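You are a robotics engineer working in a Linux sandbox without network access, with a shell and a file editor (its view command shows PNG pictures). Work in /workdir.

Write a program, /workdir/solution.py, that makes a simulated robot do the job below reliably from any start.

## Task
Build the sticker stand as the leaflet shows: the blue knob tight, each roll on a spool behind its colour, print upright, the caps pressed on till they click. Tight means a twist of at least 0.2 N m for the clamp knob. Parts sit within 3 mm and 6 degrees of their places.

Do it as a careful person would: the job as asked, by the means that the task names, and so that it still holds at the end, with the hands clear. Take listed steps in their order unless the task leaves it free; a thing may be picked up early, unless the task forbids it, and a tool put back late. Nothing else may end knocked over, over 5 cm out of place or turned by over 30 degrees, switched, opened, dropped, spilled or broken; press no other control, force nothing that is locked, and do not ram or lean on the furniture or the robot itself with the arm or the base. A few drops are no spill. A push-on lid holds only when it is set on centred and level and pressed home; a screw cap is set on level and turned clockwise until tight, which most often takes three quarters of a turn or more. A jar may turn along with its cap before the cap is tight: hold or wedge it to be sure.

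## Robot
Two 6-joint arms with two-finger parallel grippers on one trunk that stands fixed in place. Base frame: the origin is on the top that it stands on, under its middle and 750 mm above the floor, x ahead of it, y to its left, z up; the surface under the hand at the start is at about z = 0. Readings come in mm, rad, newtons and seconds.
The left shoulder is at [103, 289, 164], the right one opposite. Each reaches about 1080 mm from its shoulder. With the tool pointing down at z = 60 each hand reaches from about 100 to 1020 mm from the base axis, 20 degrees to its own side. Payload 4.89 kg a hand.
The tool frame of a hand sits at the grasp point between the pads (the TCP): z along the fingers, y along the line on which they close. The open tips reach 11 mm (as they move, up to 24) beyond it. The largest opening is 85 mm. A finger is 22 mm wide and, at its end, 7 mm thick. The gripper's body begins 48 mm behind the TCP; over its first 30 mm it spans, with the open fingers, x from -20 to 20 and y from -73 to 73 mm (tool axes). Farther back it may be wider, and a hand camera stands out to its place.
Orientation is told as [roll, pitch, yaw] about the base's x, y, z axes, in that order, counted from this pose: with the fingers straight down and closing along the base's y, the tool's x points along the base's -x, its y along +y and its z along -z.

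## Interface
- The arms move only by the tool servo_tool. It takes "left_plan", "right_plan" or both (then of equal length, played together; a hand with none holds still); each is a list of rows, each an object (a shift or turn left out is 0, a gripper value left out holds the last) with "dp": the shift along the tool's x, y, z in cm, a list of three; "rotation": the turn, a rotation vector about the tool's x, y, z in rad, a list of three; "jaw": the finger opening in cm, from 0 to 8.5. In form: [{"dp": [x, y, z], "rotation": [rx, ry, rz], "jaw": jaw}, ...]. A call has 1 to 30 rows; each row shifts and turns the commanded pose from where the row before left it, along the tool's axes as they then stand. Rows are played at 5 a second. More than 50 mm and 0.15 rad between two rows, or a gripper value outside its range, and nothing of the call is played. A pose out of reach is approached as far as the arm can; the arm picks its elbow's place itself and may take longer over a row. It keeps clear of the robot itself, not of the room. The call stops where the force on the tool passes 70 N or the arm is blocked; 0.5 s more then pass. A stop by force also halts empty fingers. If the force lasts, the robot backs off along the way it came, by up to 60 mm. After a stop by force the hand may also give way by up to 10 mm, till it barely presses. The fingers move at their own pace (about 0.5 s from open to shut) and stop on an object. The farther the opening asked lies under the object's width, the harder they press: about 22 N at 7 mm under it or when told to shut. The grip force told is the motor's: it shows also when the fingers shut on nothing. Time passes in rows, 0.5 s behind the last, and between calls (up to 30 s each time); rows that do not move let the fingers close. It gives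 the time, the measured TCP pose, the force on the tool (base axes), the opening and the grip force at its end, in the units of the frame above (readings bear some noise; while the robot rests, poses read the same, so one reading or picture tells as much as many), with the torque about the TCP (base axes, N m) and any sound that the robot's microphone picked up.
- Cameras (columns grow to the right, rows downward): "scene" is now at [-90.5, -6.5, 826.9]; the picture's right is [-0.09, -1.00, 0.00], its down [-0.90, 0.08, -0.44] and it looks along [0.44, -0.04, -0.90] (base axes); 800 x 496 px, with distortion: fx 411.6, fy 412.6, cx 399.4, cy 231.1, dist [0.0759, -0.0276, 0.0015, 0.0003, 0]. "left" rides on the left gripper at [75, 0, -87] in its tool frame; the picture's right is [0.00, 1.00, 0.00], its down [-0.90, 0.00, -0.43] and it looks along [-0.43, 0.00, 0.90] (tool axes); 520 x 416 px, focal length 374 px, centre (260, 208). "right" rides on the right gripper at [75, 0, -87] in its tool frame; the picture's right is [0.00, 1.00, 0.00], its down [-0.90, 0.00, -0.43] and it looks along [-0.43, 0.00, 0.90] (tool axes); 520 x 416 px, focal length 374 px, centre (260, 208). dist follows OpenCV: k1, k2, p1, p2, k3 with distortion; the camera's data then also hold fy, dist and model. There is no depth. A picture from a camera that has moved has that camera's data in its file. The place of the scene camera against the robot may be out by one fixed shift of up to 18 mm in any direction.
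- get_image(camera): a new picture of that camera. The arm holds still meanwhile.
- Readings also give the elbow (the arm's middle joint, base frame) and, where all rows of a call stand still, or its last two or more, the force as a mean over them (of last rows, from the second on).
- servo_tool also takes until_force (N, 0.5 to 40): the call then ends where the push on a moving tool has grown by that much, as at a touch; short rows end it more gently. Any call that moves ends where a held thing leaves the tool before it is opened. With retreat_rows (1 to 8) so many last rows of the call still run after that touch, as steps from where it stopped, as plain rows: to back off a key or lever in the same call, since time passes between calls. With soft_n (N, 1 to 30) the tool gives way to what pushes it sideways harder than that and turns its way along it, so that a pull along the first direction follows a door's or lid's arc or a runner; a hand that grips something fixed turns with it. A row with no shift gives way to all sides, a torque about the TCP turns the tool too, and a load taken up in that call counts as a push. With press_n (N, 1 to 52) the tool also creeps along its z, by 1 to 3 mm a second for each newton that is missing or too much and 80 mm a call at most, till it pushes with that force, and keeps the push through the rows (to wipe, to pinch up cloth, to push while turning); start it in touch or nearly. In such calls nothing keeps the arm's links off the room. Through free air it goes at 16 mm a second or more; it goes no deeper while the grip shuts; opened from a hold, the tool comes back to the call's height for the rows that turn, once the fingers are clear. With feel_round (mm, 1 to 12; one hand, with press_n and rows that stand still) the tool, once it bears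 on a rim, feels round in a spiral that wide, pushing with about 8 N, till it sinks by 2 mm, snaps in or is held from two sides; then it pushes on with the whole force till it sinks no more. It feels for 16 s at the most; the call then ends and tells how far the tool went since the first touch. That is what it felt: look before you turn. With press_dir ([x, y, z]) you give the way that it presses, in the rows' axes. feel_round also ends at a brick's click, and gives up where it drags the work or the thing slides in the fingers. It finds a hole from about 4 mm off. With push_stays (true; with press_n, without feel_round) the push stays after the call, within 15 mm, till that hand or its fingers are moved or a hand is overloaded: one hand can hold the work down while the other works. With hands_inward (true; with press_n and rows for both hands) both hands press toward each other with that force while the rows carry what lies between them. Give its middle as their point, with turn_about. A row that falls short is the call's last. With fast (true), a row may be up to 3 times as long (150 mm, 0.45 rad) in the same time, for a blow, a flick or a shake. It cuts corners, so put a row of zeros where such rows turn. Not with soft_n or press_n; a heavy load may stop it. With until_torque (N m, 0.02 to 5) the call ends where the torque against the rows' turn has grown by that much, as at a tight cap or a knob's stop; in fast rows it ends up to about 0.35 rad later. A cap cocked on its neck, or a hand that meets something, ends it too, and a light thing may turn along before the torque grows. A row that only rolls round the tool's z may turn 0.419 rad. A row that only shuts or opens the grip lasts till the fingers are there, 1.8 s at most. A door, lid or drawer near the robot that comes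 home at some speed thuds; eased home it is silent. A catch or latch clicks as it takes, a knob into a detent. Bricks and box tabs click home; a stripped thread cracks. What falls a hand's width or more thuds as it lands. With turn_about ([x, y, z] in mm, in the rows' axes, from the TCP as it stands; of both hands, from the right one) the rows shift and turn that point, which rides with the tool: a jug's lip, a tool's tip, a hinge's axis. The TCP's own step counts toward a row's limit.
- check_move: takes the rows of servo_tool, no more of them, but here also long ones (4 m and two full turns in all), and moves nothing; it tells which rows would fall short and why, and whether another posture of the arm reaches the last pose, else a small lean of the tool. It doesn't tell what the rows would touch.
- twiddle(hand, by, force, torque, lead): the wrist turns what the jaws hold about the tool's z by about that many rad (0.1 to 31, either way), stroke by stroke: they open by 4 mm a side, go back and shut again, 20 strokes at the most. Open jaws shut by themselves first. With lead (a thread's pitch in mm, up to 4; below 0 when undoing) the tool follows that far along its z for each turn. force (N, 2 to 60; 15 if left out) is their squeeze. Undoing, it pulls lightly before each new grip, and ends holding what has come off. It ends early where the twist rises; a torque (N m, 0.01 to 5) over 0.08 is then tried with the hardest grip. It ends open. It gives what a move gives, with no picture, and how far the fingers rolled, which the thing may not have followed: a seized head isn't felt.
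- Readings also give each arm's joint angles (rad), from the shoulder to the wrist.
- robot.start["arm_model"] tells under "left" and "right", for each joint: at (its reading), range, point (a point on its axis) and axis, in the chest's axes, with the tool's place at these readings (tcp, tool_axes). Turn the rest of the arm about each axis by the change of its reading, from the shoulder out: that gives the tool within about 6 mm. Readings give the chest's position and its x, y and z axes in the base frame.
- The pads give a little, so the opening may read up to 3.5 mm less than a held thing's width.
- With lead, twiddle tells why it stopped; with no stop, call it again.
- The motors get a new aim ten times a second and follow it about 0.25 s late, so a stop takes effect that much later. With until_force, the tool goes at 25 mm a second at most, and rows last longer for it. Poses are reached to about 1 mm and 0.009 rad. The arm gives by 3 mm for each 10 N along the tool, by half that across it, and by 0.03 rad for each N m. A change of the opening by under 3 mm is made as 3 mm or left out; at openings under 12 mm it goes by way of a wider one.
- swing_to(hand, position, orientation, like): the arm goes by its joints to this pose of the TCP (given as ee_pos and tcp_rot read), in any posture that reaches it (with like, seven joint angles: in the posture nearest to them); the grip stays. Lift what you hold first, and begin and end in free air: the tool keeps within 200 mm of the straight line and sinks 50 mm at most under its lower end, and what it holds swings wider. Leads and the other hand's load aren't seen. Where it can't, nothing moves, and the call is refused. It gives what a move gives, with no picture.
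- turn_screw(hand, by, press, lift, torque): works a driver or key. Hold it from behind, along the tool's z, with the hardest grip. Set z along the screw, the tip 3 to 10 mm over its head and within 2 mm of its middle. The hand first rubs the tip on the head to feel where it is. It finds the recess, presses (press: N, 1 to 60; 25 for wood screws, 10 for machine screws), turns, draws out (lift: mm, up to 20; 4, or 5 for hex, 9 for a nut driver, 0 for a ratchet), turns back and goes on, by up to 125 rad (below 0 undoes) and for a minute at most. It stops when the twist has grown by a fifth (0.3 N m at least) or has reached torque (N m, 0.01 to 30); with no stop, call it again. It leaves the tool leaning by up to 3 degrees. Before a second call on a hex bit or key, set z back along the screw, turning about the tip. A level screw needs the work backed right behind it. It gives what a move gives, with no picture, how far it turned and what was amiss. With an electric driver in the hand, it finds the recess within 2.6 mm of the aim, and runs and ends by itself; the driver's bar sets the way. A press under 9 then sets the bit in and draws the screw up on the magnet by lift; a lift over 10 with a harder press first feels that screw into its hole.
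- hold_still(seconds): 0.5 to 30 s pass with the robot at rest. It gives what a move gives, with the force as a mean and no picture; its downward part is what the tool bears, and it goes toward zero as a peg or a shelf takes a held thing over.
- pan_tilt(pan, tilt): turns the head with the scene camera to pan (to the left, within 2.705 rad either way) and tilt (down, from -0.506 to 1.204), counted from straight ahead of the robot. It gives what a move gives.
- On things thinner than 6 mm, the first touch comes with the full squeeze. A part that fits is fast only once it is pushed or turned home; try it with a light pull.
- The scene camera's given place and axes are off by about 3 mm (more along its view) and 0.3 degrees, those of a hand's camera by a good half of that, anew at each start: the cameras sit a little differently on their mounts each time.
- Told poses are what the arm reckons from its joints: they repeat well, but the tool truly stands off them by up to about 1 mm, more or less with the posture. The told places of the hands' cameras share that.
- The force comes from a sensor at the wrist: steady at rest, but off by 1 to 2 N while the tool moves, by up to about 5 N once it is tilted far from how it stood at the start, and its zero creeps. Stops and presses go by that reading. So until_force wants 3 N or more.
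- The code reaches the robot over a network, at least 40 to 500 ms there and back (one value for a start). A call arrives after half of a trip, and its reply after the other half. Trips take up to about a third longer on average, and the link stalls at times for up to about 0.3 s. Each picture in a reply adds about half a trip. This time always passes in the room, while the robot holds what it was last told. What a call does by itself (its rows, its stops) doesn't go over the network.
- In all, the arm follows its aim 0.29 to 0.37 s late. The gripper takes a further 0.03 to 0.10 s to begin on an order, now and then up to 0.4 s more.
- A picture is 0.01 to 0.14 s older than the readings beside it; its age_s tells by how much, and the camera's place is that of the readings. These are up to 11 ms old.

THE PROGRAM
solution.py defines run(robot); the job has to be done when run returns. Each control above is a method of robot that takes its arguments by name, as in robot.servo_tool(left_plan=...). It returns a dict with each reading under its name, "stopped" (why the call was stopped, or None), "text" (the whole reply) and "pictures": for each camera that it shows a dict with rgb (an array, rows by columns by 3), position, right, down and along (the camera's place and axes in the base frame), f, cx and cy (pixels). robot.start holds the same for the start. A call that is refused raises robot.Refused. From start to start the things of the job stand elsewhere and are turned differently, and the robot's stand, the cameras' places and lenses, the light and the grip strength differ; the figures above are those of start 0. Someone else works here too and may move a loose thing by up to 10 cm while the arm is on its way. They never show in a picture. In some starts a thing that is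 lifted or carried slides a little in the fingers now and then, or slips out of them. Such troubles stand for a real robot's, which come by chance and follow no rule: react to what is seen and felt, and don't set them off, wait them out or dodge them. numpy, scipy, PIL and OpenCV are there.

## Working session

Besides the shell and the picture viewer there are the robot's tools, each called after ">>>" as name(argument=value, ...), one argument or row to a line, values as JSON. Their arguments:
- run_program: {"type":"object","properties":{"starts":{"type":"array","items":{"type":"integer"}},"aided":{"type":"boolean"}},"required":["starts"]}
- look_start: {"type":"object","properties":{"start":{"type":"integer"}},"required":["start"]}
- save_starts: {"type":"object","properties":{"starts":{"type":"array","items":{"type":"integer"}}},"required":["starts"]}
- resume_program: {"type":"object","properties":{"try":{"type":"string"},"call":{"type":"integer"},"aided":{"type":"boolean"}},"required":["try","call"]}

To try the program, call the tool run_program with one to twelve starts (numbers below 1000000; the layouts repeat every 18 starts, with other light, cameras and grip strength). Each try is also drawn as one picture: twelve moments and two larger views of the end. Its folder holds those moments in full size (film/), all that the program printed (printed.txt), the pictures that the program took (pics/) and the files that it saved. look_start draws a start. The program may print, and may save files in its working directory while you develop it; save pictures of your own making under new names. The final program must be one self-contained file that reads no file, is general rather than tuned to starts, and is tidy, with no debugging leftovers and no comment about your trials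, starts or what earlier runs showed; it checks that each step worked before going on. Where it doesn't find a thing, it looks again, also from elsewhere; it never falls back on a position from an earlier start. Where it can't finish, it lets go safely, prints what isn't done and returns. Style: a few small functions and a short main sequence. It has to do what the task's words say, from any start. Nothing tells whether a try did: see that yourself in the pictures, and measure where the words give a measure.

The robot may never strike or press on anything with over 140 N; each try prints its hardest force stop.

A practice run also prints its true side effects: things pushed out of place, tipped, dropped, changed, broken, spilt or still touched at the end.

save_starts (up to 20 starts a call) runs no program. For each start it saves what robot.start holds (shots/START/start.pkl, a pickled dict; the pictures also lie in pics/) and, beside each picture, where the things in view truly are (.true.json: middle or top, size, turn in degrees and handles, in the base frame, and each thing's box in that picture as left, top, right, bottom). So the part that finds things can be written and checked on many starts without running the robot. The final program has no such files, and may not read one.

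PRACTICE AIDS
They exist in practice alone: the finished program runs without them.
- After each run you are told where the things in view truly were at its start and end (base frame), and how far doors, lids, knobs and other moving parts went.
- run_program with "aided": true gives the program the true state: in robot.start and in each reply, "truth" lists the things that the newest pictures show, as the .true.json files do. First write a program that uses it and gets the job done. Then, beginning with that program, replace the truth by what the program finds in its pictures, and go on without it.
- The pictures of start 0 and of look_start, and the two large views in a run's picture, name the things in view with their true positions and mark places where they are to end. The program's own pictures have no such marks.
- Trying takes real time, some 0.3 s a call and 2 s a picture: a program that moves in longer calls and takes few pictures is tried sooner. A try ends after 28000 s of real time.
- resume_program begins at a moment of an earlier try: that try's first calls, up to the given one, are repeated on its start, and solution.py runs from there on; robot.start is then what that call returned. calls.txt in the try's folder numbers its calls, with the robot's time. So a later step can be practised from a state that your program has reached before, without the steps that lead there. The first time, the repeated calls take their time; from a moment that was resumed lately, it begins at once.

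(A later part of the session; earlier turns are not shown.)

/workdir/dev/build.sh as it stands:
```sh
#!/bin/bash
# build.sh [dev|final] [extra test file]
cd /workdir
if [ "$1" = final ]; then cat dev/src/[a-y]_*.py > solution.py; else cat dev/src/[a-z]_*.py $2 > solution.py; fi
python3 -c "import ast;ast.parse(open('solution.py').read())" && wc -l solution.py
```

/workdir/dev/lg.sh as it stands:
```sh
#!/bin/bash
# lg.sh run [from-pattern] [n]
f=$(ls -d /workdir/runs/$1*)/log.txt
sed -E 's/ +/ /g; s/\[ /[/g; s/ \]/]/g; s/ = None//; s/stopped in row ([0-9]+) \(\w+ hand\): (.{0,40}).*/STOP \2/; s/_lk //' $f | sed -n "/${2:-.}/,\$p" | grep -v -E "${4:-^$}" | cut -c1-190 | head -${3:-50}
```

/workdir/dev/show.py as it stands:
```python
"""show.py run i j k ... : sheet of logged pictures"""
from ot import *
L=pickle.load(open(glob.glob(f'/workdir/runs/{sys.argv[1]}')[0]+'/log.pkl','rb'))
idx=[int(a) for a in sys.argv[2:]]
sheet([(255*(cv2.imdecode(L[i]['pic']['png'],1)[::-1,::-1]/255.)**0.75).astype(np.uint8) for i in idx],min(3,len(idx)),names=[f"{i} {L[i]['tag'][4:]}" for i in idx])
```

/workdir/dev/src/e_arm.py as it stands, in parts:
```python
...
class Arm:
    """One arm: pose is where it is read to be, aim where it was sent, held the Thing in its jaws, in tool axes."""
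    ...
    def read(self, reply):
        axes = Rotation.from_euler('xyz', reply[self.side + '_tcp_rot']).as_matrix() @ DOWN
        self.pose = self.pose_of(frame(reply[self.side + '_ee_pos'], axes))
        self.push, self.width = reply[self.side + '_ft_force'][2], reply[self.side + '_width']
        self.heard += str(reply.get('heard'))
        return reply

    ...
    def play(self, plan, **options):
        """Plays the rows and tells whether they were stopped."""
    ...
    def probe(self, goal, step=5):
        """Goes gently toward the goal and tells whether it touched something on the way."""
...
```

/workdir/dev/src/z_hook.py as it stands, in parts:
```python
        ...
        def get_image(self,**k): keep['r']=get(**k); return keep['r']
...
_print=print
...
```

```bash
cd /workdir; dev/lg.sh 028 'look 6' 150 'unreachable' | cut -c1-200
```

```text
look 6 pick
 follow guide bar OK [105.33 -5.65 0.36] tilt 0.0 yaw -4.1 d [0.73 -0.87 -2.12] score 0.77
[71.1] r go [107.45 24.27 135. 0. 0. 1.5] -> [107.5 24.7 135.2 -0. 0. 1.5] f [-0.1, 0.5, 0.5] w 85.2 
[72.5] r jaw 42 -> [107.5 24.7 135.2 -0. 0. 1.5] f [0.1, 0.6, 0.5] w 42.5 
[75.8] r probe [107.45 24.27 72.36 0. 0. 1.5] ('step', 10) = False -> [107.9 24.6 72.6 -0. 0. 1.5] f [0.2, 0.3, 0.5] w 42.5 
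[78.4] r probe [107.45 24.27 27.36 0. 0. 1.5] ('step', 10) = False -> [107.7 24.5 27.1 -0. 0. 1.5] f [0.4, 0.6, 0.4] w 42.5 
look 7 pick
 follow guide bar OK [105.05 -5.97 0.32] tilt 0.0 yaw -4.1 d [-0.28 -0.32 -0.03] score 0.90
[80.0] r jaw 0 -> [107.7 24.5 27.1 -0. -0. 1.5] f [0.0, 0.7, 0.2] w 22.0 
[81.4] r go [107.45 24.27 95.19 0. 0. 1.5] 25 -> [107.6 24.7 95.2 -0. -0. 1.5] f [0.2, 0.2, -2.8] w 22.0 
[83.5] r go [265.35 -9.38 95.19 -0. -0. 1.57] 25 -> [265.8 -9.7 95.3 0. 0. 1.57] f [0.1, 0.5, -2.3] w 22.0 
[85.1] r probe [265.35 -9.38 75.19 -0. -0. 1.57] ('step', 10) = False -> [265.6 -9.7 75.1 0. 0. 1.57] f [0.1, 0.4, -2.0] w 22.0 
look 8 look_at_stand
 stand [320.45 -40.01 0.55] tilt 0.0 yaw 0.1 score 0.82
 follow guide bar OK [266.03 -40.19 48.44] tilt 0.0 yaw 0.0 d [-0.03 0.52 0.52] score 0.96
[87.8] r go [265.35 -10.04 71.8 -0. 0. 1.57] -> [265.6 -10.6 71.3 0. 0. 1.57] f [0.4, 0.6, -1.9] w 22.0 
[91.6] r probe [265.43 -10.21 43.16 0. 0. 1.57] ('step', 2) = True -> [265.5 -10.2 47.2 0. 0. 1.57] f [0.1, 0.2, -2.0] w 22.0 STOP the force on the tool changed by as much
look 9 lower
 follow guide bar OK [265.86 -41.16 20.7] tilt 0.0 yaw 0.0 d [0.01 -0.52 0.09] score 0.88
[94.3] r jaw 42 -> [265.5 -10.2 47.4 0. -0. 1.57] f [0.2, 0.3, 0.1] w 42.5 
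[95.5] r go [265.43 -10.2 92.2 0. 0. 1.57] -> [265.4 -10.3 92.1 0. -0. 1.57] f [-0.1, 0.5, -0.1] w 42.5 
[96.6] r go [265.43 -10.2 135. 0. 0. 1.57] -> [264.7 -10.9 135. 0. -0. 1.57] f [0.0, 0.7, -0.4] w 42.5 
[98.5] r jaw 85 -> [264.8 -10.8 134.9 0. -0. 1.57] f [0.2, 0.7, -0.1] w 85.2 
[99.5] r go [265.45 -40.11 150. 0. 0. 1.57] -> [265.2 -40. 149.6 0. -0.01 1.57] f [0.4, 0.6, 0.0] w 85.2 
look 10 look_at_stand
 stand [320.73 -40.02 -0.01] tilt 0.0 yaw 0.1 score 0.96
 follow guide bar OK [266.08 -40.2 19.62] tilt 0.0 yaw 0.0 d [0.34 -0.07 -4.37] score 0.72
== FIT guide bar (-55, 0, 20) None
[103.4] r go [228.65 294.94 280. 0. 0.45 -0.] -> [229.3 295.8 279.2 -0. 0.45 0.] f [0.6, -0.7, 0.2] w 85.2 
look 11 survey
 survey [199. 295.] {} clamp[200 295 2] spool[301 310 5] spool[235 204 5]
[108.5] r go [200.08 294.94 135. -0. 0. 1.57] -> [200.6 294.5 135. 0. -0. 1.57] f [0.6, 0.2, 0.3] w 85.2 
look 12 pick
 follow clamp knob OK [200.63 295.12 7.61] tilt 0.0 yaw -0.0 d [0.55 0.18 5.26] score 0.84
[110.4] r go [200.63 295.12 135. -0. -0. 1.57] -> [200.7 294.5 134.9 0. -0. 1.57] f [0.3, 0.3, 0.7] w 85.2 
[111.5] r jaw 54 -> [200.9 295.6 134.9 0. -0. 1.57] f [0.4, 0.1, 0.4] w 54.2 
[114.5] r probe [200.63 295.12 80.61 -0. -0. 1.57] ('step', 10) = False -> [200.8 295.5 80.4 -0.01 0. 1.57] f [0.1, 0.0, 0.1] w 54.2 
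[117.1] r probe [200.63 295.12 35.61 -0. -0. 1.57] ('step', 10) = False -> [200.8 294.9 35.1 -0. 0. 1.57] f [0.5, 0.2, 0.3] w 54.2 
look 13 pick
 follow clamp knob OK [200.48 295.22 7.48] tilt 0.0 yaw -0.0 d [-0.15 0.1 -0.13] score 0.67
[118.8] r jaw 0 -> [200.8 294.9 35.2 -0. 0. 1.57] f [0.4, 0.1, 0.4] w 31.9 
[120.4] r go [200.63 295.12 123.71 -0. -0. 1.57] 25 -> [200.6 294.8 123.5 -0. 0. 1.57] f [-0.4, 0.3, -0.4] w 31.9 
[124.0] r go [265.59 -40.44 123.71 -0. 0. 1.57] 25 -> [266.3 -40.7 124. -0. 0.01 1.57] f [0.1, 0.4, 0.0] w 31.9 
[126.7] r probe [265.59 -40.44 75.71 -0. 0. 1.57] ('step', 10) = False -> [266.7 -40.5 76. -0. 0.01 1.57] f [0.3, 0.3, 0.1] w 31.9 
look 14 look_at_stand
 stand [320.44 -39.89 -0.37] tilt 0.0 yaw 0.2 score 0.92
 follow clamp knob OK [266.86 -40.4 47.65] tilt 0.0 yaw 0.1 d [-0.07 0.44 -0.17] score 0.63
[128.8] r go [265.35 -40.78 72.52 -0.01 0. 1.57] -> [266.3 -41.7 73.1 -0. 0. 1.57] f [-0.1, 0.5, 0.3] w 31.9 
[130.6] r probe [265.63 -41.06 55.12 -0. 0. 1.57] ('step', 2) = True -> [265.5 -41.1 65.4 -0. 0. 1.57] f [0.2, 0.1, -0.4] w 31.9 STOP the force on the tool changed by as much
look 15 lower
 follow clamp knob OK [265.93 -40.15 38.96] tilt 0.0 yaw 0.1 d [0.11 0.74 0.13] score 0.70
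[154.0] r twiddle -> [265.3 -40.6 65.1 -0.01 0. 1.22] f [0.1, 0.2, 0.1] w 0.0 fingers rolled: 3.491 | strokes: 2 | stopped: the grip shut on nothing
== FIT clamp knob (-55, 0, 32) RAISED
PRINT clamp knob: it does not get tight
[155.4] r jaw 54 -> [265.3 -40.6 65. -0.01 0. 1.22] f [0.2, 0.3, 0.2] w 54.2 
[156.6] r go [265.07 -40.32 110.1 -0.01 0. 1.22] -> [264.5 -40.7 111. -0.01 0. 1.22] f [0.0, 0.2, -0.2] w 54.2 
[157.6] r go [265.07 -40.32 135. -0.01 0. 1.22] -> [264.5 -40.4 135. -0.01 0. 1.22] f [0.0, 0.3, -0.3] w 54.2 
[158.8] r jaw 85 -> [264.5 -40.3 135. -0.01 0. 1.22] f [-0.1, 0.0, 0.1] w 85.2 
[161.7] r go [300. 0. 280. 0. 0.45 -0.] -> [299.7 0.4 280.2 0. 0.44 0.] f [0.3, -0.7, 0.2] w 85.2 
look 16 find_stand
[165.3] r go [265.44 -40.07 150. 0. 0. 1.57] -> [265.1 -40.5 151. 0. -0. 1.57] f [0.5, 0.4, 0.0] w 85.2 
look 17 look_at_stand
 stand [320.93 -40.74 0.54] tilt 0.0 yaw 0.1 score 0.90
 follow clamp knob LOST [266.9 -42.46 28.87] tilt 3.9 yaw 0.1 d [0.97 -1.6 -7.67] score 0.21
[169.3] r go [295.3 -40.6 280. 0. 0.45 -0.] -> [294.8 -40.5 280.4 0. 0.44 -0.] f [0.5, -0.5, 0.3] w 85.2 
look 18 survey
 survey [265. -41.] {} yello[286 -274 8] clamp[292 -5 17]t14h57 spool[235 202 9] cap[201 -275 7]
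[174.3] r go [321.8 -4.68 140. 0. 0.45 -0.] -> [321.6 -4.8 139.5 -0. 0.45 0.] f [0.8, -1.0, 0.4] w 85.2 
look 19 survey
 survey [292. -5.] {'height': 140} clamp[294 -1 17]
[183.1] r go [294.03 -1.31 135. 0. -0. 3.14] -> [293.7 -1.6 134.8 -0. -0. 3.14] f [0.3, 0.3, 0.0] w 85.2 
look 20 pick
 follow clamp knob OK [286.55 -0.68 12.5] tilt 16.5 yaw 89.0 d [-7.48 0.63 -4.67] score 0.88
== FIT clamp knob (-55, 0, 32) RAISED
PRINT clamp knob: there is no way to grip it
[184.9] r jaw 85 -> [294.2 -1.7 134.8 -0. -0. 3.14] f [0.3, 0.2, -0.2] w 85.2 
[186.1] r go [293.95 -1.42 179.94 -0. -0. 3.14] -> [293.8 -1.8 180.1 -0. -0. 3.14] f [0.2, 0.3, -0.2] w 85.2 
[187.1] r go [293.95 -1.42 179.94 -0. -0. 3.14] -> [293.9 -1.7 180. -0. -0. 3.14] f [0.5, 0.1, -0.1] w 85.2 
[188.0] r jaw 85 -> [293.9 -1.7 180. -0. -0. 3.14] f [0.2, 0.3, -0.3] w 85.2 
[194.0] r go [300. 0. 280. 0. 0.45 -0.] -> [299.6 0.2 280. -0. 0.44 -0.] f [0.8, -0.6, 0.4] w 85.2 
look 21 find_stand
[197.6] r go [265.93 -40.86 150. 0. 0. 1.57] -> [265.7 -41.1 150.2 -0.01 0. 1.57] f [0.0, 0.5, 0.3] w 85.2 
look 22 look_at_stand
 stand [321.02 -40.51 0.1] tilt 0.0 yaw 0.1 score 0.90
 follow clamp knob LOST [264.65 -41.97 29.39] tilt 8.7 yaw 0.5 d [-1.37 -1.32 -6.71] score 0.21
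[201.6] r go [323.7 -1.6 280. 0. 0.45 -0.] -> [323.8 -1.2 280. -0. 0.44 -0.] f [0.8, -0.7, 0.4] w 85.2 
look 23 survey
 survey [294. -2.] {} spool[234 207 5] clamp[294 -2 21]
[206.7] r go [323.69 -1.71 140. 0. 0.45 -0.] -> [323.6 -1.3 140.1 -0. 0.45 0.] f [0.4, -0.5, 1.0] w 85.2 
look 24 survey
 survey [294. -2.] {'height': 140} clamp[294 -1 18]
[215.2] r go [294.1 -1.14 135. -0. -0. 3.14] -> [293.4 -1. 134.6 -0. -0. 3.14] f [0.2, 0.6, 0.1] w 85.2 
look 25 pick
 follow clamp knob OK [287.05 -0.77 15.43] tilt 17.6 yaw 89.9 d [-7.05 0.37 -2.89] score 0.88
== FIT clamp knob (-55, 0, 32) RAISED
PRINT clamp knob: there is no way to grip it
[217.0] r jaw 85 -> [293.6 -1.1 134.5 -0. 0. 3.14] f [0.5, 0.7, -0.1] w 85.2 
[218.2] r go [293.89 -1.12 179.88 -0. -0. 3.14] -> [293.7 -0.9 179.6 -0. 0. 3.14] f [0.0, 0.3, 0.1] w 85.2 
[219.2] r go [293.89 -1.12 179.88 -0. -0. 3.14] -> [293.7 -0.9 180.1 -0. 0. 3.14] f [-0.2, 0.7, 0.1] w 85.2 
[220.2] r jaw 85 -> [293.7 -0.9 180. -0. 0. 3.14] f [0.2, 0.2, 0.1] w 85.2 
[226.1] r go [300. 0. 280. 0. 0.45 -0.] -> [300.2 0.5 280.3 0. 0.45 -0.] f [0.9, -0.6, 0.1] w 85.2 
look 26 find_stand
[229.8] r go [266.02 -40.65 150. 0. 0. 1.57] -> [265.7 -40.7 150.4 -0. 0.01 1.57] f [0.2, 0.5, 0.4] w 85.2 
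look 27 look_at_stand
 stand [320.75 -40.03 0.33] tilt 0.0 yaw 0.2 score 0.90
 follow clamp knob LOST [267.69 -43.43 35.42] tilt 2.7 yaw 0.2 d [1.94 -3.21 -0.91] score 0.14
[233.7] r go [323.4 -1. 280. 0. 0.45 -0.] -> [324.3 -0.8 279.7 -0. 0.45 -0.] f [0.7, -0.4, 0.4] w 85.2 
look 28 survey
 survey [293. -1.] {} clamp[294 -2 18] spool[235 207 5]
[238.7] r go [324.19 -1.51 140. 0. 0.45 -0.] -> [324. -1.6 139.2 -0. 0.45 -0.] f [0.9, -0.7, 0.7] w 85.2 
look 29 survey
 survey [294. -2.] {'height': 140} clamp[294 -1 17]
[247.5] r go [294.45 -1.47 135. -0. -0. 3.14] -> [294.4 -1.4 135. -0. 0.01 3.15] f [0.2, 0.1, 0.1] w 85.2 
look 30 pick
 follow clamp knob OK [288.68 -1.72 16.72] tilt 15.0 yaw 90.3 d [-5.77 -0.24 -0.57] score 0.88
[254.3] r go [307.09 2.69 135. -0.06 0.25 -0.] -> [306.5 2.9 134.6 -0.06 0.25 -0.] f [0.2, -0.2, 0.7] w 85.2 
[255.5] r jaw 54 -> [306.5 2.9 134.6 -0.06 0.25 -0.] f [-0.1, -0.1, 0.6] w 54.2 
[258.2] r probe [307.09 2.69 87.23 -0.06 0.25 -0.] ('step', 10) = False -> [306.8 2.8 87.4 -0.06 0.25 -0.] f [0.6, -0.4, 0.7] w 54.2 
[260.8] r probe [295.74 -0.02 43.77 -0.06 0.25 -0.] ('step', 10) = False -> [295. -0.5 44.3 -0.06 0.25 -0.] f [0.2, -0.6, 0.5] w 54.2 
look 31 pick
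 follow clamp knob OK [291.12 -5.64 20.91] tilt 18.8 yaw -89.8 d [2.45 -3.93 4.19] score 0.69
[263.0] r jaw 0 -> [296. 1.1 46.4 -0.06 0.25 -0.] f [-1.3, 0.6, 8.3] w 32.9 
== FIT clamp knob (-55, 0, 32) RAISED
PRINT clamp knob: it has to be stood up and gripped anew
[265.3] r go [295.74 -0.02 160. -0.06 0.25 -0.] 25 -> [294.8 -0. 160.3 -0.06 0.25 -0.] f [0.4, 0.1, -0.4] w 32.9 
[267.9] r go [328.15 198.47 160. 0. -0.01 0.] 25 -> [327.7 198.9 159.9 0. -0. 0.] f [0.0, 0.4, -0.1] w 32.9 
[272.6] r probe [328.15 198.47 60.56 0. -0.01 0.] ('step', 10) = False -> [328. 198.8 61. 0. -0. 0.] f [0.1, 0.2, 0.2] w 32.9 
[275.1] r probe [328.15 198.47 10. 0. -0.01 0.] ('step', 4) = True -> [328.1 198.3 38.5 0. -0. 0.] f [-0.1, 0.6, 1.0] w 32.9 STOP the force on the tool changed by as much
[276.3] r jaw 54 -> [328. 198.3 38.4 0. -0. 0.] f [-0.2, 0.2, 0.7] w 54.2 
[277.5] r go [327.92 198.47 83.5 0. -0.01 0.] -> [328. 198.5 83.5 0. -0. 0.] f [0.1, 0.1, 0.1] w 54.2 
[278.7] r go [327.92 198.47 135. 0. -0.01 0.] -> [328.3 198.6 134.9 -0. -0. -0.] f [0.1, 0.6, 0.0] w 54.2 
[279.9] r jaw 85 -> [328.3 198.7 134.9 -0. -0. -0.] f [0.3, 0.5, 0.0] w 85.2 
[282.2] r go [300. 0. 280. 0. 0.45 -0.] -> [299.1 0.4 280.1 0. 0.44 0.] f [0.5, -0.5, 0.8] w 85.2 
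look 32 find_stand
[286.0] r go [265.76 -40.22 150. 0. 0. 1.57] -> [266. -40.7 150.1 -0. 0. 1.57] f [0.1, 0.8, 0.0] w 85.2 
look 33 look_at_stand
 stand [320.83 -40.38 0.68] tilt 0.0 yaw 0.2 score 0.95
 follow clamp knob LOST [265.74 -43.9 31.49] tilt 1.6 yaw 0.2 d [-0.08 -3.33 -5.19] score 0.21
[289.9] r go [358.1 198.3 280. 0. 0.45 -0.] -> [358.8 198. 279.3 -0.01 0.45 -0.] f [0.3, -0.7, 0.6] w 85.2 
look 34 survey
 survey [328. 198.] {} spool[360 200 5] spool[300 311 5] clamp[329 195 8] spool[234 205 5]
[294.9] r go [358.76 194.64 140. 0. 0.45 -0.] -> [359.3 194.2 139.9 -0. 0.45 0.] f [0.8, -0.7, 1.0] w 85.2 
look 35 survey
 survey [329. 195.] {'height': 140} clamp[329 195 11] spool[300 311 6] spool[360 200 6]
[298.9] r go [328.83 194.62 135. -0. 0. 0.39] -> [329. 194.3 135.7 0. -0.01 0.39] f [0.3, 0.4, 0.4] w 85.2 
look 36 pick
 follow clamp knob OK [329.76 194.74 10.57] tilt 0.0 yaw -67.5 d [0.93 0.11 -0.55] score 0.80
[300.8] r go [329.76 194.74 135. 0. -0. 0.39] -> [330.1 195.1 135. 0. -0. 0.39] f [0.4, 0.3, 0.1] w 85.2 
[301.9] r jaw 54 -> [329.8 195.1 135. 0. 0. 0.4] f [-0.2, 0.4, 0.1] w 54.2 
[304.8] r probe [329.76 194.74 83.57 0. -0. 0.39] ('step', 10) = False -> [329.9 194.8 83.5 0. 0. 0.4] f [0.4, 0.2, 0.7] w 54.2 
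```

```bash
cd /workdir; for d in runs/0[12]*; do f=$d/log.txt; [ -f $f ] || continue; n=$(grep -n -m1 "twiddle" $f | cut -d: -f1); [ -z "$n" ] && continue; echo "$d"; sed -n $((n-3)),$((n+1))p $f | grep -v "^look" | sed -E 's/ +/ /g; s/\[ /[/g; s/ = None//; s/stopped in row.*//; s/\(.step., [^)]*\)+//' | cut -c1-175; done 2>/dev/null | head -150
```

```text
runs/012_start1
[67.5] r probe [265.14 -40.3 61.9 -0. 0. 0. ] -> [265. -39.9 64.5 -0. 0. 0. ] f [-0.4 0.9 1.6] m [-0.14, -0.04, 0.02] w 31.9 37.1 
SEAT ('clamp knob', [265.0, -40.0, 47.0], -89.0, 0, [38.0, 56.0])
[131.6] r twiddle -> [264.6 -39.8 61. -0. -0.01 -1.92] f [-0.3 0.7 0.2] m [-0.09, -0.06, 0.01] w 47.6 0.1 fingers rolled: 17.628 | strokes: 7
[194.9] r twiddle -> [264.6 -39.9 57.9 -0.01 -0.01 -1.92] f [-0.1 0.6 0.3] m [-0.07, 0.0, 0.0] w 47.6 0.1 fingers rolled: 15.708 | strokes: 6
runs/012_start12
[63.7] r probe [265.47 -90.25 60.88 0. -0. -0. ] -> [265.6 -90.5 63.6 0. -0.01 -0. ] f [0.5 -0.5 0.3] m [-0.02, 0.01, -0.01] w 31.2 29.7 
SEAT ('clamp knob', [265.0, -90.0, 47.0], -80.0, 0, [38.0, 56.0])
[127.3] r twiddle -> [264.8 -90.4 60.5 0.01 -0.01 -1.92] f [0.1 -0.2 0.1] m [0.02, 0.01, 0.0] w 46.9 0.0 fingers rolled: 17.628 | strokes: 7
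[190.1] r twiddle -> [265.1 -90. 58.1 0. -0.01 -1.93] f [0.1 0.1 0.2] m [0.0, 0.01, 0.01] w 46.9 0.0 fingers rolled: 15.708 | strokes: 6
runs/013_start20
[84.5] r probe [265.47 -39. 62.08 -0. -0. 0. ] -> [265.1 -39.7 65.1 -0. -0. 0. ] f [0.7 0.2 0.9] m [-0.04, 0.07, 0.02] w 32.0 25.7 
SEAT ('clamp knob', [265.0, -40.0, 47.0], -88.0, 0, [38.0, 56.0])
[151.2] r twiddle -> [265.4 -39.8 61.6 0. -0.01 -1.91] f [0.3 0. 0.1] m [0.01, 0.03, 0.0] w 47.9 0.0 fingers rolled: 17.628 | strokes: 7
[215.7] r twiddle -> [265.6 -39.6 58. -0.01 -0.01 -1.9 ] f [0. 0. 0.1] m [0.0, -0.02, 0.0] w 47.6 0.1 fingers rolled: 15.708 | strokes: 6
runs/013_start21
[68.8] r probe [265.57 -39.77 61.93 0. 0. -0. ] -> [265.7 -39.9 64.8 0. 0. -0. ] f [0.5 -0.8 0.3] m [-0.01, 0.08, 0.01] w 31.9 35.2 
SEAT ('clamp knob', [265.0, -40.0, 47.0], -89.0, 0, [38.0, 56.0])
[132.9] r twiddle -> [264.8 -40. 61.9 0.01 -0.01 -1.92] f [0.1 -0.3 0. ] m [0.07, 0.02, 0.01] w 48.0 0.0 fingers rolled: 17.628 | strokes: 7
[197.8] r twiddle -> [264.7 -40.2 59.4 0.01 -0.01 -1.93] f [-0.3 0.4 -0.1] m [-0.04, -0.03, 0.01] w 47.5 0.0 fingers rolled: 15.708 | strokes: 6
runs/013_start22
[80.7] r probe [265.01 -90.51 63.01 -0. 0. 0. ] -> [264.7 -90.4 65.2 -0. 0. 0. ] f [-0.3 -0.2 0.8] m [-0.02, 0.02, -0.01] w 31.2 41.8 
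SEAT ('clamp knob', [265.0, -90.0, 47.0], -76.0, 0, [38.0, 56.0])
[146.4] r twiddle -> [265.1 -90.3 62.1 0.01 -0.01 -1.91] f [0.1 -0.1 0.2] m [0.0, 0.03, -0.01] w 46.8 0.0 fingers rolled: 17.628 | strokes: 7
[211.6] r twiddle -> [264.9 -90. 59.2 0. -0. -1.91] f [-0.3 -0.2 0.6] m [0.02, -0.04, -0.01] w 46.8 0.0 fingers rolled: 15.708 | strokes: 6
runs/013_start23
[73.3] r probe [265.25 -40.2 61.83 0. -0. -0. ] -> [265.1 -39.9 65.7 0. -0.01 -0. ] f [0.2 -0.2 1.5] m [0.01, -0.01, 0.02] w 31.5 38.4 
SEAT ('clamp knob', [265.0, -40.0, 47.0], -97.0, 0, [38.0, 56.0])
[110.6] r twiddle -> [265.2 -40.1 65.9 0. -0. 0.21] f [-0.1 -0.2 0.6] m [0.02, -0.01, 0.0] w 47.2 0.0 fingers rolled: 6.824 | strokes: 5 | stopped: the twist at the wrist rose
[111.6] r jaw 54 -> [265.2 -40.1 65.8 0. -0. 0.21] f [-0.2 -0.3 0.8] m [0.03, -0.02, 0.0] w 54.0 0.0 
runs/013_start24
[90.1] r probe [265.5 -39.97 61.16 0. 0. -0. ] -> [266.1 -39.6 64.3 0. 0. -0. ] f [0.4 0. 1. ] m [0.07, -0.03, 0.0] w 30.8 28.3 
SEAT ('clamp knob', [265.0, -40.0, 47.0], -46.0, 0, [38.0, 56.0])
[155.8] r twiddle -> [265. -39.3 63.2 -0. 0.01 -1.92] f [0.2 -0.1 0.2] m [0.01, 0.05, 0.0] w 47.1 0.0 fingers rolled: 17.628 | strokes: 7
[218.5] r twiddle -> [264.5 -39.7 59.8 0.02 0.01 -1.92] f [0.1 0. 0.2] m [0.01, 0.02, 0.02] w 47.1 0.1 fingers rolled: 15.708 | strokes: 6
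runs/013_start25
[66.7] r probe [265.5 -40.4 62.03 -0. 0. 0. ] -> [264.7 -40.5 64.6 -0. 0. 0. ] f [-1. 0.8 0.5] m [-0.09, -0.1, 0.0] w 31.9 43.4 
SEAT ('clamp knob', [265.0, -40.0, 47.0], -91.0, 0, [38.0, 56.0])
[130.7] r twiddle -> [264.7 -40.6 61.2 0. -0.01 -1.92] f [-1.2 0. -0.2] m [-0.01, -0.18, 0.0] w 47.5 0.1 fingers rolled: 17.628 | strokes: 7
[193.3] r twiddle -> [264.7 -40.5 57.7 -0. 0.01 -1.92] f [-1.1 -0.3 -0.2] m [0.06, -0.15, -0.02] w 47.5 0.1 fingers rolled: 15.708 | strokes: 6
runs/013_start26
[66.4] r probe [265.37 -40.61 62.8 -0. 0. 0. ] -> [265.1 -40.2 65.2 -0. 0. 0. ] f [-0.3 0. 0.9] m [0.03, -0.03, 0.02] w 32.0 29.0 
SEAT ('clamp knob', [265.0, -41.0, 47.0], -86.0, 0, [38.0, 56.0])
[131.4] r twiddle -> [264.6 -40.9 61.4 0.01 -0.01 -1.91] f [-0.3 -0.4 0.5] m [0.06, -0.03, 0.01] w 47.5 0.1 fingers rolled: 17.628 | strokes: 7
[195.5] r twiddle -> [264.9 -40.4 57.6 0. -0.01 -1.91] f [-0.3 -1.1 -0.2] m [0.15, -0.03, 0.02] w 47.5 0.0 fingers rolled: 15.708 | strokes: 6
runs/013_start27
[91.8] r probe [264.89 -40.65 62.26 -0. -0. -0. ] -> [264.5 -40.6 65. -0. -0. -0.01] f [-0.3 0.3 0.8] m [-0.03, 0.02, 0.03] w 32.0 31.6 
SEAT ('clamp knob', [265.0, -40.0, 47.0], -90.0, 0, [38.0, 56.0])
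[158.9] r twiddle -> [264.6 -40.9 61.2 0.01 -0. -1.92] f [-0.4 -0.3 0.4] m [0.05, -0.05, 0.0] w 47.9 0.0 fingers rolled: 17.628 | strokes: 7
[222.2] r twiddle -> [264.9 -40.7 57.8 -0.01 -0.01 -1.92] f [-0.5 -0.2 -0.1] m [0.04, -0.05, 0.02] w 47.5 0.0 fingers rolled: 15.708 | strokes: 6
runs/015_start28
 follow clamp knob OK [266.47 -39.52 47.79] tilt 0.0 yaw -0.0 d [-0.06 -0.14 -0.7 ] score 0.64 colour True
[90.3] r go [265.63 -38.23 74.27 0. -0. 1.57] -> [265.6 -38.2 74.6 0. -0. 1.57] f [0.0, -0.9, 0.7] w 30.8 
[92.0] r probe [265.62 -38.22 58.27 0. -0. 1.57]  = True -> [264.7 -38.1 66.8 0. -0. 1.57] f [-0.2, 0.3, 0.8] w 30.8 
[254.4] r twiddle -> [264.5 -40. 59.2 -0. 0. 0.88] f [0.1, 0.0, 0.4] w 46.0 fingers rolled: 3.159 | strokes: 4 | stopped: the twist at the wrist rose to the torque asked for
[255.6] r jaw 54 -> [264.5 -40. 59.2 -0. 0. 0.88] f [-0.2, 0.0, 0.2] w 54.1 
runs/015_start41
 follow clamp knob OK [265.64 -40.42 49.1 ] tilt 0.0 yaw 0.0 d [-0.01 1.02 0.32] score 0.64 colour True
[170.8] r go [265.14 -41.11 73.02 0. 0. 1.57] -> [265.6 -41.7 72.6 -0. 0. 1.57] f [0.0, 0.2, 0.1] w 31.7 
[172.2] r probe [265.28 -41.29 57.02 0. 0. 1.57]  = True -> [265.5 -41.2 67. 0. 0. 1.57] f [-0.7, 0.1, 0.6] w 31.0 
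[205.8] r twiddle = RAISED -> [265. -40.6 65.3 -0. -0. 1.22] f [-0.4, -0.4, 0.6] w 0.0 fingers rolled: 0.0 | strokes: 0 | stopped: the jaws are shut, and hold nothing
== FIT clamp knob (-55, 0, 32) RAISED
runs/018_start28
[94.4] r probe [265.66 -38.83 57.48 -0. -0. 1.58]  = True -> [264.8 -39.2 66.9 0. -0.01 1.58] f [0.3, 0.1, -1.9] w 30.8 
 follow clamp knob OK [265.53 -39.94 38.34] tilt 0.0 yaw 0.2 d [0.09 -0.39 0.09] score 0.58
[162.3] r twiddle -> [264.3 -40.5 64.2 0.01 0. -1.91] f [-0.1, 0.1, 0.3] w 47.1 fingers rolled: 19.199 | strokes: 7
[226.0] r twiddle -> [264.4 -40.1 61.8 -0. -0.01 -1.91] f [0.2, 0.2, 0.6] w 47.1 fingers rolled: 15.708 | strokes: 6
runs/018_start41
[88.8] r probe [265.05 -40.62 55.41 0. 0. 1.57]  = True -> [265.1 -40.7 63.6 0. 0. 1.57] f [0.9, 2.5, -3.9] w 31.0 
 follow clamp knob OK [265.17 -40.68 39.12] tilt 0.0 yaw -0.0 d [0.05 1.22 1.51] score 0.59
[155.3] r twiddle -> [265.5 -39.3 60.6 -0.01 0.01 -1.93] f [0.0, 0.0, 0.5] w 47.2 fingers rolled: 19.199 | strokes: 7
[217.5] r twiddle -> [265. -40.1 56.8 0. 0.01 -1.93] f [0.1, 0.0, 0.3] w 46.8 fingers rolled: 15.708 | strokes: 6
runs/021_start101
[86.6] r probe [264.06 -40.14 56.9 -0. 0.01 1.57]  = True -> [264.7 -40.6 68.1 -0. 0.01 1.57] f [-2.3, -1.3, -0.3] w 32.0 
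 follow clamp knob OK [264.01 -39.47 39.87] tilt 0.0 yaw 0.0 d [-0.04 0.37 -0.11] score 0.69
[154.0] r twiddle -> [264.4 -40. 64.2 -0. 0. -1.91] f [0.4, 0.1, 0.0] w 48.0 fingers rolled: 19.199 | strokes: 7
[154.9] r go [264.4 -40. 64.2 0. 0. -1.91] -> [264.4 -40. 64.2 -0. 0. -1.91] f [0.3, -0.1, 0.1] w 48.0 
runs/021_start102
[84.6] r probe [264.92 -86.59 58.57 -0. -0. 1.57]  = True -> [264.9 -87.4 66.9 -0. 0. 1.57] f [-0.5, -1.6, -1.9] w 31.3 
 follow clamp knob OK [265.07 -87.78 38.53] tilt 0.0 yaw 0.1 d [0.11 0.03 -0.72] score 0.72
[153.5] r twiddle -> [265.6 -89.6 63.8 0. 0.01 -1.91] f [-0.4, -0.3, -0.2] w 47.3 fingers rolled: 19.199 | strokes: 7
[154.4] r go [265.6 -89.6 63.8 0. 0. -1.91] -> [265.7 -89.6 63.8 0. 0.01 -1.91] f [-0.4, 0.0, 0.0] w 47.3 
runs/021_start103
[82.8] r probe [263.97 -87.1 55.51 -0. 0. 1.57]  = True -> [264.7 -87.1 64.7 -0. 0. 1.57] f [1.0, -0.1, 0.0] w 32.0 
 follow clamp knob OK [264.33 -88.48 37.64] tilt 0.0 yaw -0.0 d [-0.08 -0.76 -0. ] score 0.72
[148.8] r twiddle -> [264.8 -90.3 61. -0.01 0.01 -1.92] f [0.3, 0.0, 0.0] w 47.6 fingers rolled: 19.199 | strokes: 7
[149.7] r go [264.8 -90.3 61. 0. 0. -1.92] -> [264.7 -90.1 60.9 0. 0. -1.92] f [0.5, 0.4, -0.3] w 47.6 
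runs/021_start104
[98.0] r probe [265.63 7.61 56.3 -0. -0. 1.57]  = True -> [265.7 8.1 67.3 -0. -0. 1.57] f [-0.5, 0.3, 1.0] w 31.2 
 follow clamp knob OK [265.55 9.68 39.01] tilt 3.9 yaw 0.3 d [0.21 0.56 -0.71] score 0.83
[165.1] r twiddle -> [265.7 9.8 64.1 -0.01 -0.01 -1.75] f [-0.5, -0.4, 0.3] w 47.1 fingers rolled: 19.024 | strokes: 7
[166.0] r go [265.7 9.8 64.1 0. 0. -1.75] -> [265.6 9.8 64.1 0. -0. -1.75] f [-0.7, 0.3, 0.2] w 47.1 
runs/021_start105
[101.0] r probe [263.91 -92.25 56.41 0. -0. 1.57]  = True -> [264.5 -92.1 66.1 -0. -0. 1.57] f [0.5, -0.2, 0.4] w 31.7 
 follow clamp knob OK [264.16 -90.41 37.44] tilt 0.0 yaw -0.1 d [-0.1 0.75 -0.34] score 0.74
[169.1] r twiddle -> [264.4 -89.8 63. 0. 0. -1.92] f [-0.3, 0.2, 0.3] w 47.3 fingers rolled: 19.199 | strokes: 7
[170.2] r go [264.4 -89.8 63. 0. 0. -1.92] -> [264.5 -89.8 63. -0. 0. -1.91] f [-0.1, 0.0, 0.0] w 47.3 
runs/025_start101
[499.0] r probe [264.08 -39.58 56.8 0. -0.01 1.57]  = True -> [264.8 -39.1 65.8 -0. -0.01 1.57] f [1.1, 0.5, 0.9] w 31.6 
 follow clamp knob OK [263.98 -39.61 37.49] tilt 0.0 yaw 0.1 d [-0.06 -0.12 -0.01] score 0.61
[566.2] r twiddle -> [264.6 -40.1 62.2 0. 0. -1.92] f [0.8, -0.1, 0.1] w 47.2 fingers rolled: 19.199 | strokes: 7
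[567.1] r go [264.6 -40.1 62.2 0. 0. -1.92] -> [264.6 -40.1 62.2 0. 0. -1.92] f [0.8, -0.2, 0.2] w 47.2 
runs/026_start106
[165.7] r probe [264.87 -41.2 56.92 0. -0. 1.57]  = True -> [265.1 -40.7 66.6 0. -0. 1.57] f [0.4, 0.8, 0.4] w 31.9 
 follow clamp knob OK [265.49 -39.98 38.61] tilt 4.3 yaw -0.1 d [0.45 0.72 0.25] score 0.68
[232.1] r twiddle -> [264.5 -40.4 63.2 0.01 -0. -1.91] f [0.2, 0.1, 0.0] w 47.7 fingers rolled: 19.199 | strokes: 7
[233.1] r go [264.5 -40.4 63.2 0. 0. -1.91] -> [264.6 -40.4 63.2 0. -0. -1.91] f [0.4, 0.6, 0.1] w 47.7 
runs/026_start107
[90.9] r probe [263.96 -40.5 56.88 0. -0. 1.57]  = True -> [263.9 -40.5 65.4 0. -0. 1.57] f [-0.3, -0.5, 1.5] w 31.4 
 follow clamp knob OK [263.85 -40.98 37.66] tilt 0.0 yaw -0.0 d [0.12 0.36 -0.76] score 0.59
[157.2] r twiddle -> [263.7 -40.4 62.9 0.01 -0.01 -1.92] f [0.6, 0.0, 0.4] w 47.4 fingers rolled: 19.199 | strokes: 7
[158.1] r go [263.7 -40.4 62.9 0. 0. -1.92] -> [263.6 -40.5 62.9 0. 0.01 -1.92] f [0.1, 0.0, 0.5] w 47.4 
runs/026_start108
[112.0] r probe [264.99 -38.73 55.69 -0. 0. 1.58]  = True -> [265.3 -38.8 64.7 -0. 0. 1.58] f [0.6, 0.1, 0.7] w 31.8 
 follow clamp knob OK [265.22 -39.41 37.55] tilt 0.0 yaw 0.5 d [-0.01 -0.19 0.16] score 0.67
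[179.0] r twiddle -> [265.3 -40.3 60.9 0.01 -0.01 -1.91] f [0.4, 0.0, -0.4] w 47.9 fingers rolled: 19.199 | strokes: 7
[180.2] r go [265.3 -40.3 60.9 0. 0. -1.91] -> [265.2 -40.4 60.8 -0. 0. -1.91] f [0.4, 0.0, -0.1] w 47.9 
runs/026_start109
[92.1] r probe [263.76 -39.13 57.1 -0. -0. 1.57]  = True -> [264.4 -39.2 66.5 0. -0. 1.57] f [0.6, -0.2, 0.8] w 31.9 
 follow clamp knob OK [263.59 -39.53 37.84] tilt 0.0 yaw 0.0 d [-0.05 0.34 -0.54] score 0.65
[159.2] r twiddle -> [264.4 -40.1 64.2 0. 0.01 -1.93] f [0.3, 0.0, 0.4] w 48.0 fingers rolled: 19.199 | strokes: 7
[160.1] r go [264.4 -40.1 64.2 0. 0. -1.93] -> [264.4 -40. 64.1 -0. -0. -1.93] f [0.0, 0.2, 0.3] w 47.5 
runs/026_start110
[87.0] r probe [264.86 -40.26 56.1 0. -0. 1.57]  = True -> [265.2 -41.5 67.6 0. -0. 1.57] f [0.2, -5.8, -1.6] w 30.9 
 follow clamp knob OK [264.6 -40.11 37.64] tilt 0.0 yaw 0.0 d [-0.14 1.67 -1.28] score 0.69
[153.4] r twiddle -> [265.1 -40.3 64.8 -0.01 0. -1.92] f [-0.3, -0.6, -0.2] w 47.1 fingers rolled: 19.199 | strokes: 7
[154.3] r go [265.1 -40.3 64.8 0. 0. -1.92] -> [265. -40.2 64.8 0. 0. -1.92] f [0.1, -0.8, -0.1] w 47.1 
runs/026_start111
[106.4] r probe [265.92 -40.66 55.65 -0. -0. 1.57]  = True -> [265.3 -40.4 66.9 0.01 -0.01 1.57] f [1.7, 0.8, -3.7] w 30.8 
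 follow clamp knob OK [266.06 -39.84 37.32] tilt 0.0 yaw 0.2 d [0.28 0.36 -1.22] score 0.71
[173.8] r twiddle -> [265.1 -40.2 64.5 0.01 -0.01 -1.91] f [0.2, -0.2, -0.7] w 47.2 fingers rolled: 19.199 | strokes: 7
[174.9] r go [265.1 -40.2 64.5 0. 0. -1.91] -> [265.1 -40.2 64.5 -0. 0. -1.91] f [-0.5, -0.2, -0.3] w 47.2 
runs/028_start106
[130.6] r probe [265.63 -41.06 55.12 -0. 0. 1.57]  = True -> [265.5 -41.1 65.4 -0. 0. 1.57] f [0.2, 0.1, -0.4] w 31.9 
 follow clamp knob OK [265.93 -40.15 38.96] tilt 0.0 yaw 0.1 d [0.11 0.74 0.13] score 0.70
[154.0] r twiddle -> [265.3 -40.6 65.1 -0.01 0. 1.22] f [0.1, 0.2, 0.1] w 0.0 fingers rolled: 3.491 | strokes: 2 | stopped: the grip shut on nothing
== FIT clamp knob (-55, 0, 32) RAISED
```

```bash
cd /workdir/dev; python3 show.py '028*' 14 15 17 19 20 31; grep -n -E "twiddle" ../runs/028*/calls.txt
```

```text
126:126 154.0 s twiddle
225:225 388.6 s twiddle
227:227 452.9 s twiddle
229:229 479.9 s twiddle
```

View /tmp/m.png

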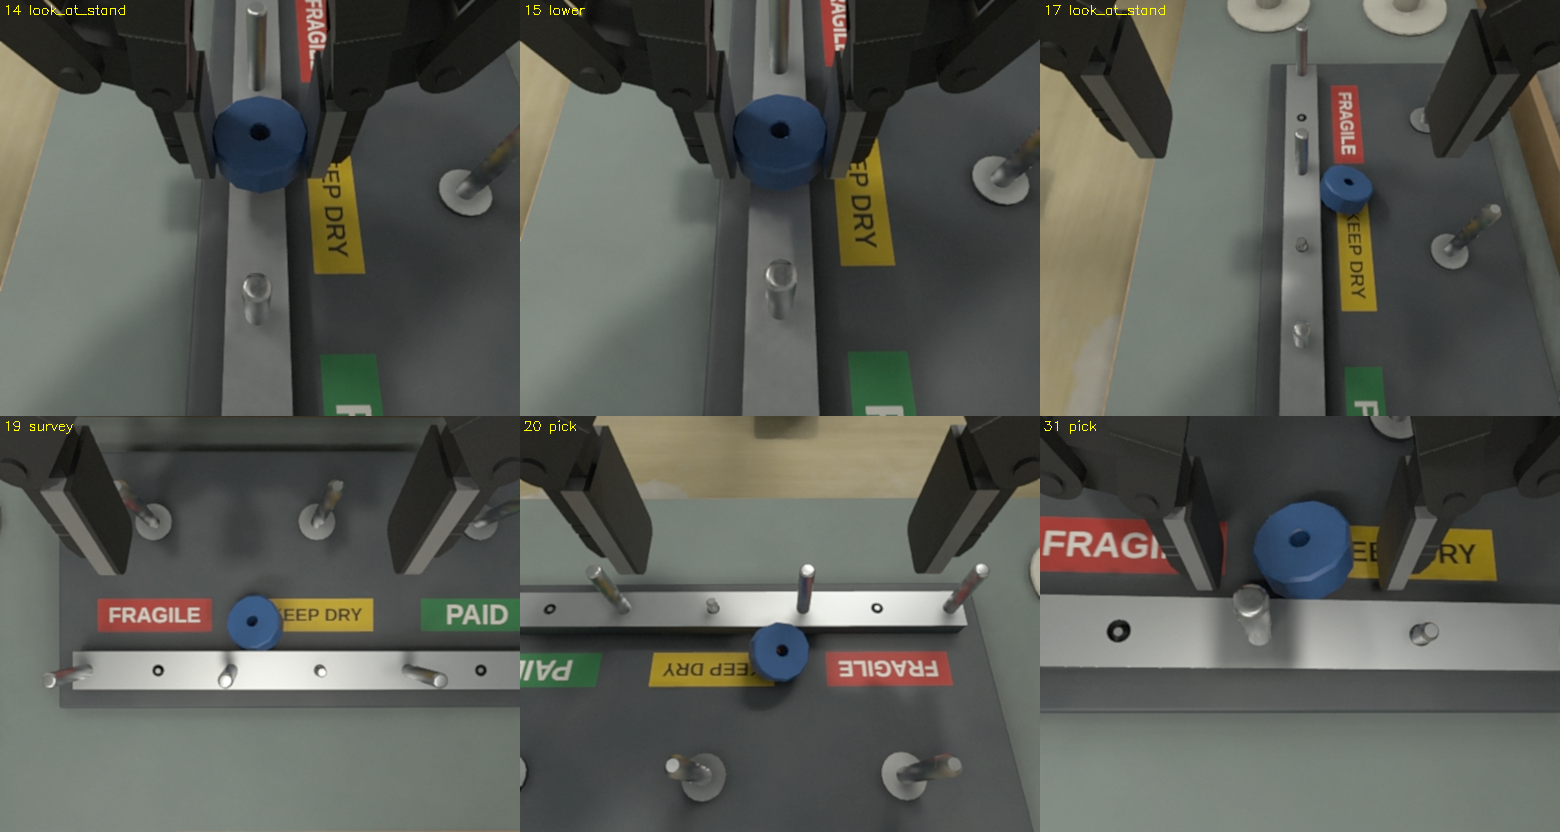

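```bash
cd /workdir; sed -n 120,127p runs/028*/calls.txt; cat > /tmp/t.py <<'EOF'
def _tr(robot,a,tag):
    r=robot.get_image(camera='right'); a.read(r) if 'right_ee_pos' in r else None
    k=[t for t in r.get('truth',[]) if 'knob' in t['name']]
    _print(tag,a.pose,'f',r.get('right_ft_force'),'m',r.get('right_moment'),k and {n:v for n,v in k[0].items() if n not in('box','size','name')})
def _test(robot):
    a=Arm(robot,'right'); _tr(robot,a,'start')
    r=robot.hold_still(seconds=1); _print(r['text']); a.read(r)
    _tr(robot,a,'still')
    r=robot.twiddle(hand='right',by=3.4,force=20,torque=0.35,lead=1.0); _print(r['text']); a.read(r)
    _tr(robot,a,'after one stroke')
EOF
dev/build.sh dev /tmp/t.py
```

```text
120 124.0 s servo_tool
121 126.7 s servo_tool
122 126.8 s get_image
123 128.8 s servo_tool
124 130.6 s servo_tool
125 130.7 s get_image
126 154.0 s twiddle
127 155.4 s servo_tool
1055 solution.py
```

>>> resume_program(
  try="028_start106",
  call=125,
  aided=true,
)

```text
start 106: the program ran to its end; ended at 143 s after 7 calls; force stops 0; side effects: none; picture: runs/029_start106/film.png
truly, at the start (base frame, mm): roll spool middle [360.0, 200.0, 32.0], turned -90.0 degrees; red sticker roll middle [377.0, -366.0, 28.0], turned 35.0 degrees; roll spool middle [235.0, 205.0, 32.0], turned -90.0 degrees; yellow sticker roll middle [285.0, -275.0, 28.0], turned -90.0 degrees; roll spool middle [300.0, 310.0, 32.0], turned -90.0 degrees; green sticker roll middle [380.0, -275.0, 28.0], turned -90.0 degrees; guide bar middle [105.0, -6.0, 26.0], turned -94.0 degrees; spindle cap middle [200.0, -275.0, 19.0], turned -90.0 degrees; spindle cap middle [205.0, -350.0, 19.0], turned -90.0 degrees; spindle cap middle [280.0, -365.0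, 19.0], turned -90.0 degrees; clamp knob middle [200.0, 295.0, 17.0], turned -90.0 degrees; leaflet middle [545.0, -40.0, 133.0], turned -90.0 degrees; sticker stand base middle [320.0, -40.0, 45.0], turned -90.0 degrees; sticker kit board middle [295.0, -40.0, 19.0], turned -90.0 degrees
truly, at the end (base frame, mm): roll spool middle [360.0, 200.0, 32.0], turned -90.0 degrees; red sticker roll middle [377.0, -366.0, 28.0], turned 35.0 degrees; roll spool middle [235.0, 205.0, 32.0], turned -90.0 degrees; yellow sticker roll middle [285.0, -275.0, 28.0], turned -90.0 degrees; roll spool middle [300.0, 310.0, 32.0], turned -90.0 degrees; green sticker roll middle [380.0, -275.0, 28.0], turned -90.0 degrees; guide bar middle [265.0, -40.0, 46.0], turned -90.0 degrees; spindle cap middle [200.0, -275.0, 19.0], turned -90.0 degrees; spindle cap middle [205.0, -350.0, 19.0], turned -90.0 degrees; spindle cap middle [280.0, -365.0, 19.0], turned -90.0 degrees; clamp knob middle [265.0, -40.0, 47.0], turned 49.0 degrees; sticker kit board middle [295.0, -40.0, 19.0], turned -90.0 degrees; sticker stand base middle [320.0, -40.0, 45.0], turned -90.0 degrees; leaflet middle [545.0, -40.0, 133.0], turned -90.0 degrees
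start [265.8  -41.2   67.    -0.     0.     1.57] f None m None {'centre': [266.0, -40.0, 49.0], 'yaw': -86.0, 'tilt': 0, 'foot_top_z': [40.0, 58.0]}
clock: 133.0
left_ee_pos: [270.6, 115.7, 670.6]
left_tcp_rot: [0.0, 0.0, 0.0]
left_ft_force: [-0.1, 0.0, -0.7]
left_mean force: [0.03, 0.18, -0.63]
left_moment: [0.01, -0.02, 0.01]
left_width: 85.2
left_finger_force: 0.2
left_joint angles: [0.595, 0.059, 0.0, 0.536, 0.595, 1.571, 0.593]
left_elbow: [77.0, 399.8, 588.0]
right_ee_pos: [266.2, -41.2, 67.3]
right_tcp_rot: [-0.004, 0.003, 1.568]
right_ft_force: [0.1, 0.3, 0.1]
right_mean force: [-0.02, 0.28, 0.18]
right_moment: [-0.07, 0.02, 0.01]
right_width: 31.9
right_finger_force: 41.6
right_joint angles: [0.759, 0.08, 0.0, 2.279, 2.36, 1.576, -0.808]
right_elbow: [80.1, -391.2, 588.1]
chest position: [-0.1, 0.1, 163.9]
chest axes: [[1.0, 0.0, 0.0], [0.0, 1.0, 0.0], [0.0, 0.0, 1.0]]
head pan, tilt: [-0.204, 1.155]
still [266.2  -41.2   67.3   -0.     0.     1.57] f None m None {'centre': [266.0, -40.0, 49.0], 'yaw': -86.0, 'tilt': 0, 'foot_top_z': [40.0, 58.0]}
clock: 142.3
left_ee_pos: [270.6, 115.7, 670.6]
left_tcp_rot: [0.0, 0.0, 0.0]
left_ft_force: [0.0, 0.2, -0.8]
left_mean force: [0.11, 0.14, -0.6]
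left_moment: [-0.01, 0.01, 0.01]
left_width: 85.2
left_finger_force: 0.0
left_joint angles: [0.595, 0.059, 0.0, 0.536, 0.595, 1.571, 0.593]
left_elbow: [77.0, 399.8, 588.0]
right_ee_pos: [265.1, -40.3, 67.9]
right_tcp_rot: [0.005, -0.007, -1.827]
right_ft_force: [0.0, 0.1, 0.1]
right_mean force: [0.07, 0.35, 0.19]
right_moment: [-0.05, 0.0, 0.01]
right_width: 47.7
right_finger_force: 0.1
right_joint angles: [0.764, 0.082, 0.0, 2.276, 2.354, 1.58, 2.592]
right_elbow: [80.1, -391.2, 588.1]
chest position: [-0.1, 0.1, 163.9]
chest axes: [[1.0, 0.0, 0.0], [0.0, 1.0, 0.0], [0.0, 0.0, 1.0]]
head pan, tilt: [-0.204, 1.155]
fingers rolled: 3.403
strokes: 2
after one stroke [265.1  -40.3   67.9    0.    -0.01  -1.83] f None m None {'centre': [265.0, -40.0, 47.0], 'yaw': 49.0, 'tilt': 0, 'foot_top_z': [38.0, 56.0]}
```

```bash
cd /workdir; for d in runs/01[238]* runs/021* runs/026*; do echo $d $(grep -o "fingers rolled: [0-9.]*" $d/log.txt | awk '{s+=$3; printf "%s ",$3} END {print "=",s}'); done; cat > /tmp/t.py <<'EOF'
def _tr(robot,a,tag):
    r=robot.get_image(camera='right')
    k=[t for t in r.get('truth',[]) if 'knob' in t['name']]
    _print(tag,a.pose,'f',a.reply['right_ft_force'],'m',a.reply['right_moment'],a.reply['stopped'],k and {n:v for n,v in k[0].items() if n not in('box','size','name')})
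def _test(robot):
    a=Arm(robot,'right'); a.read(robot.hold_still(seconds=0.5)); a.aim=a.pose; _tr(robot,a,'start')
    _print(robot.start.get('arm_model',{}).get('right',{}))
    for i in range(4):
        a.play([{}]*3+[{'rotation':[0,0,0.4]}]*2,press_n=6); a.aim=a.pose; _tr(robot,a,'turned')
        t=a.probe(a.aim+[0,0,6,0,0,0],step=1); _tr(robot,a,f'pulled {t}')
EOF
dev/build.sh dev /tmp/t.py
```

```text
runs/012_start1 17.628 15.708 4.52 = 37.856
runs/012_start12 17.628 15.708 4.451 = 37.787
runs/013_start20 17.628 15.708 4.817 = 38.153
runs/013_start21 17.628 15.708 4.52 = 37.856
runs/013_start22 17.628 15.708 4.398 = 37.734
runs/013_start23 6.824 = 6.824
runs/013_start24 17.628 15.708 4.416 = 37.752
runs/013_start25 17.628 15.708 4.887 = 38.223
runs/013_start26 17.628 15.708 4.852 = 38.188
runs/013_start27 17.628 15.708 4.433 = 37.769
runs/018_start28 19.199 15.708 4.503 = 39.41
runs/018_start41 19.199 15.708 10.769 0.349 = 46.025
runs/021_start100 =
runs/021_start101 19.199 15.708 6.667 = 41.574
runs/021_start102 19.199 15.708 3.56 = 38.467
runs/021_start103 19.199 15.708 3.176 = 38.083
runs/021_start104 19.024 15.708 6.65 = 41.382
runs/021_start105 19.199 15.708 2.234 = 37.141
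runs/026_start106 19.199 15.708 6.632 = 41.539
runs/026_start107 19.199 15.708 3.159 = 38.066
runs/026_start108 19.199 15.708 3.159 = 38.066
runs/026_start109 19.199 15.708 3.176 = 38.083
runs/026_start110 19.199 15.708 3.159 = 38.066
runs/026_start111 19.199 15.708 3.159 = 38.066
1055 solution.py
```

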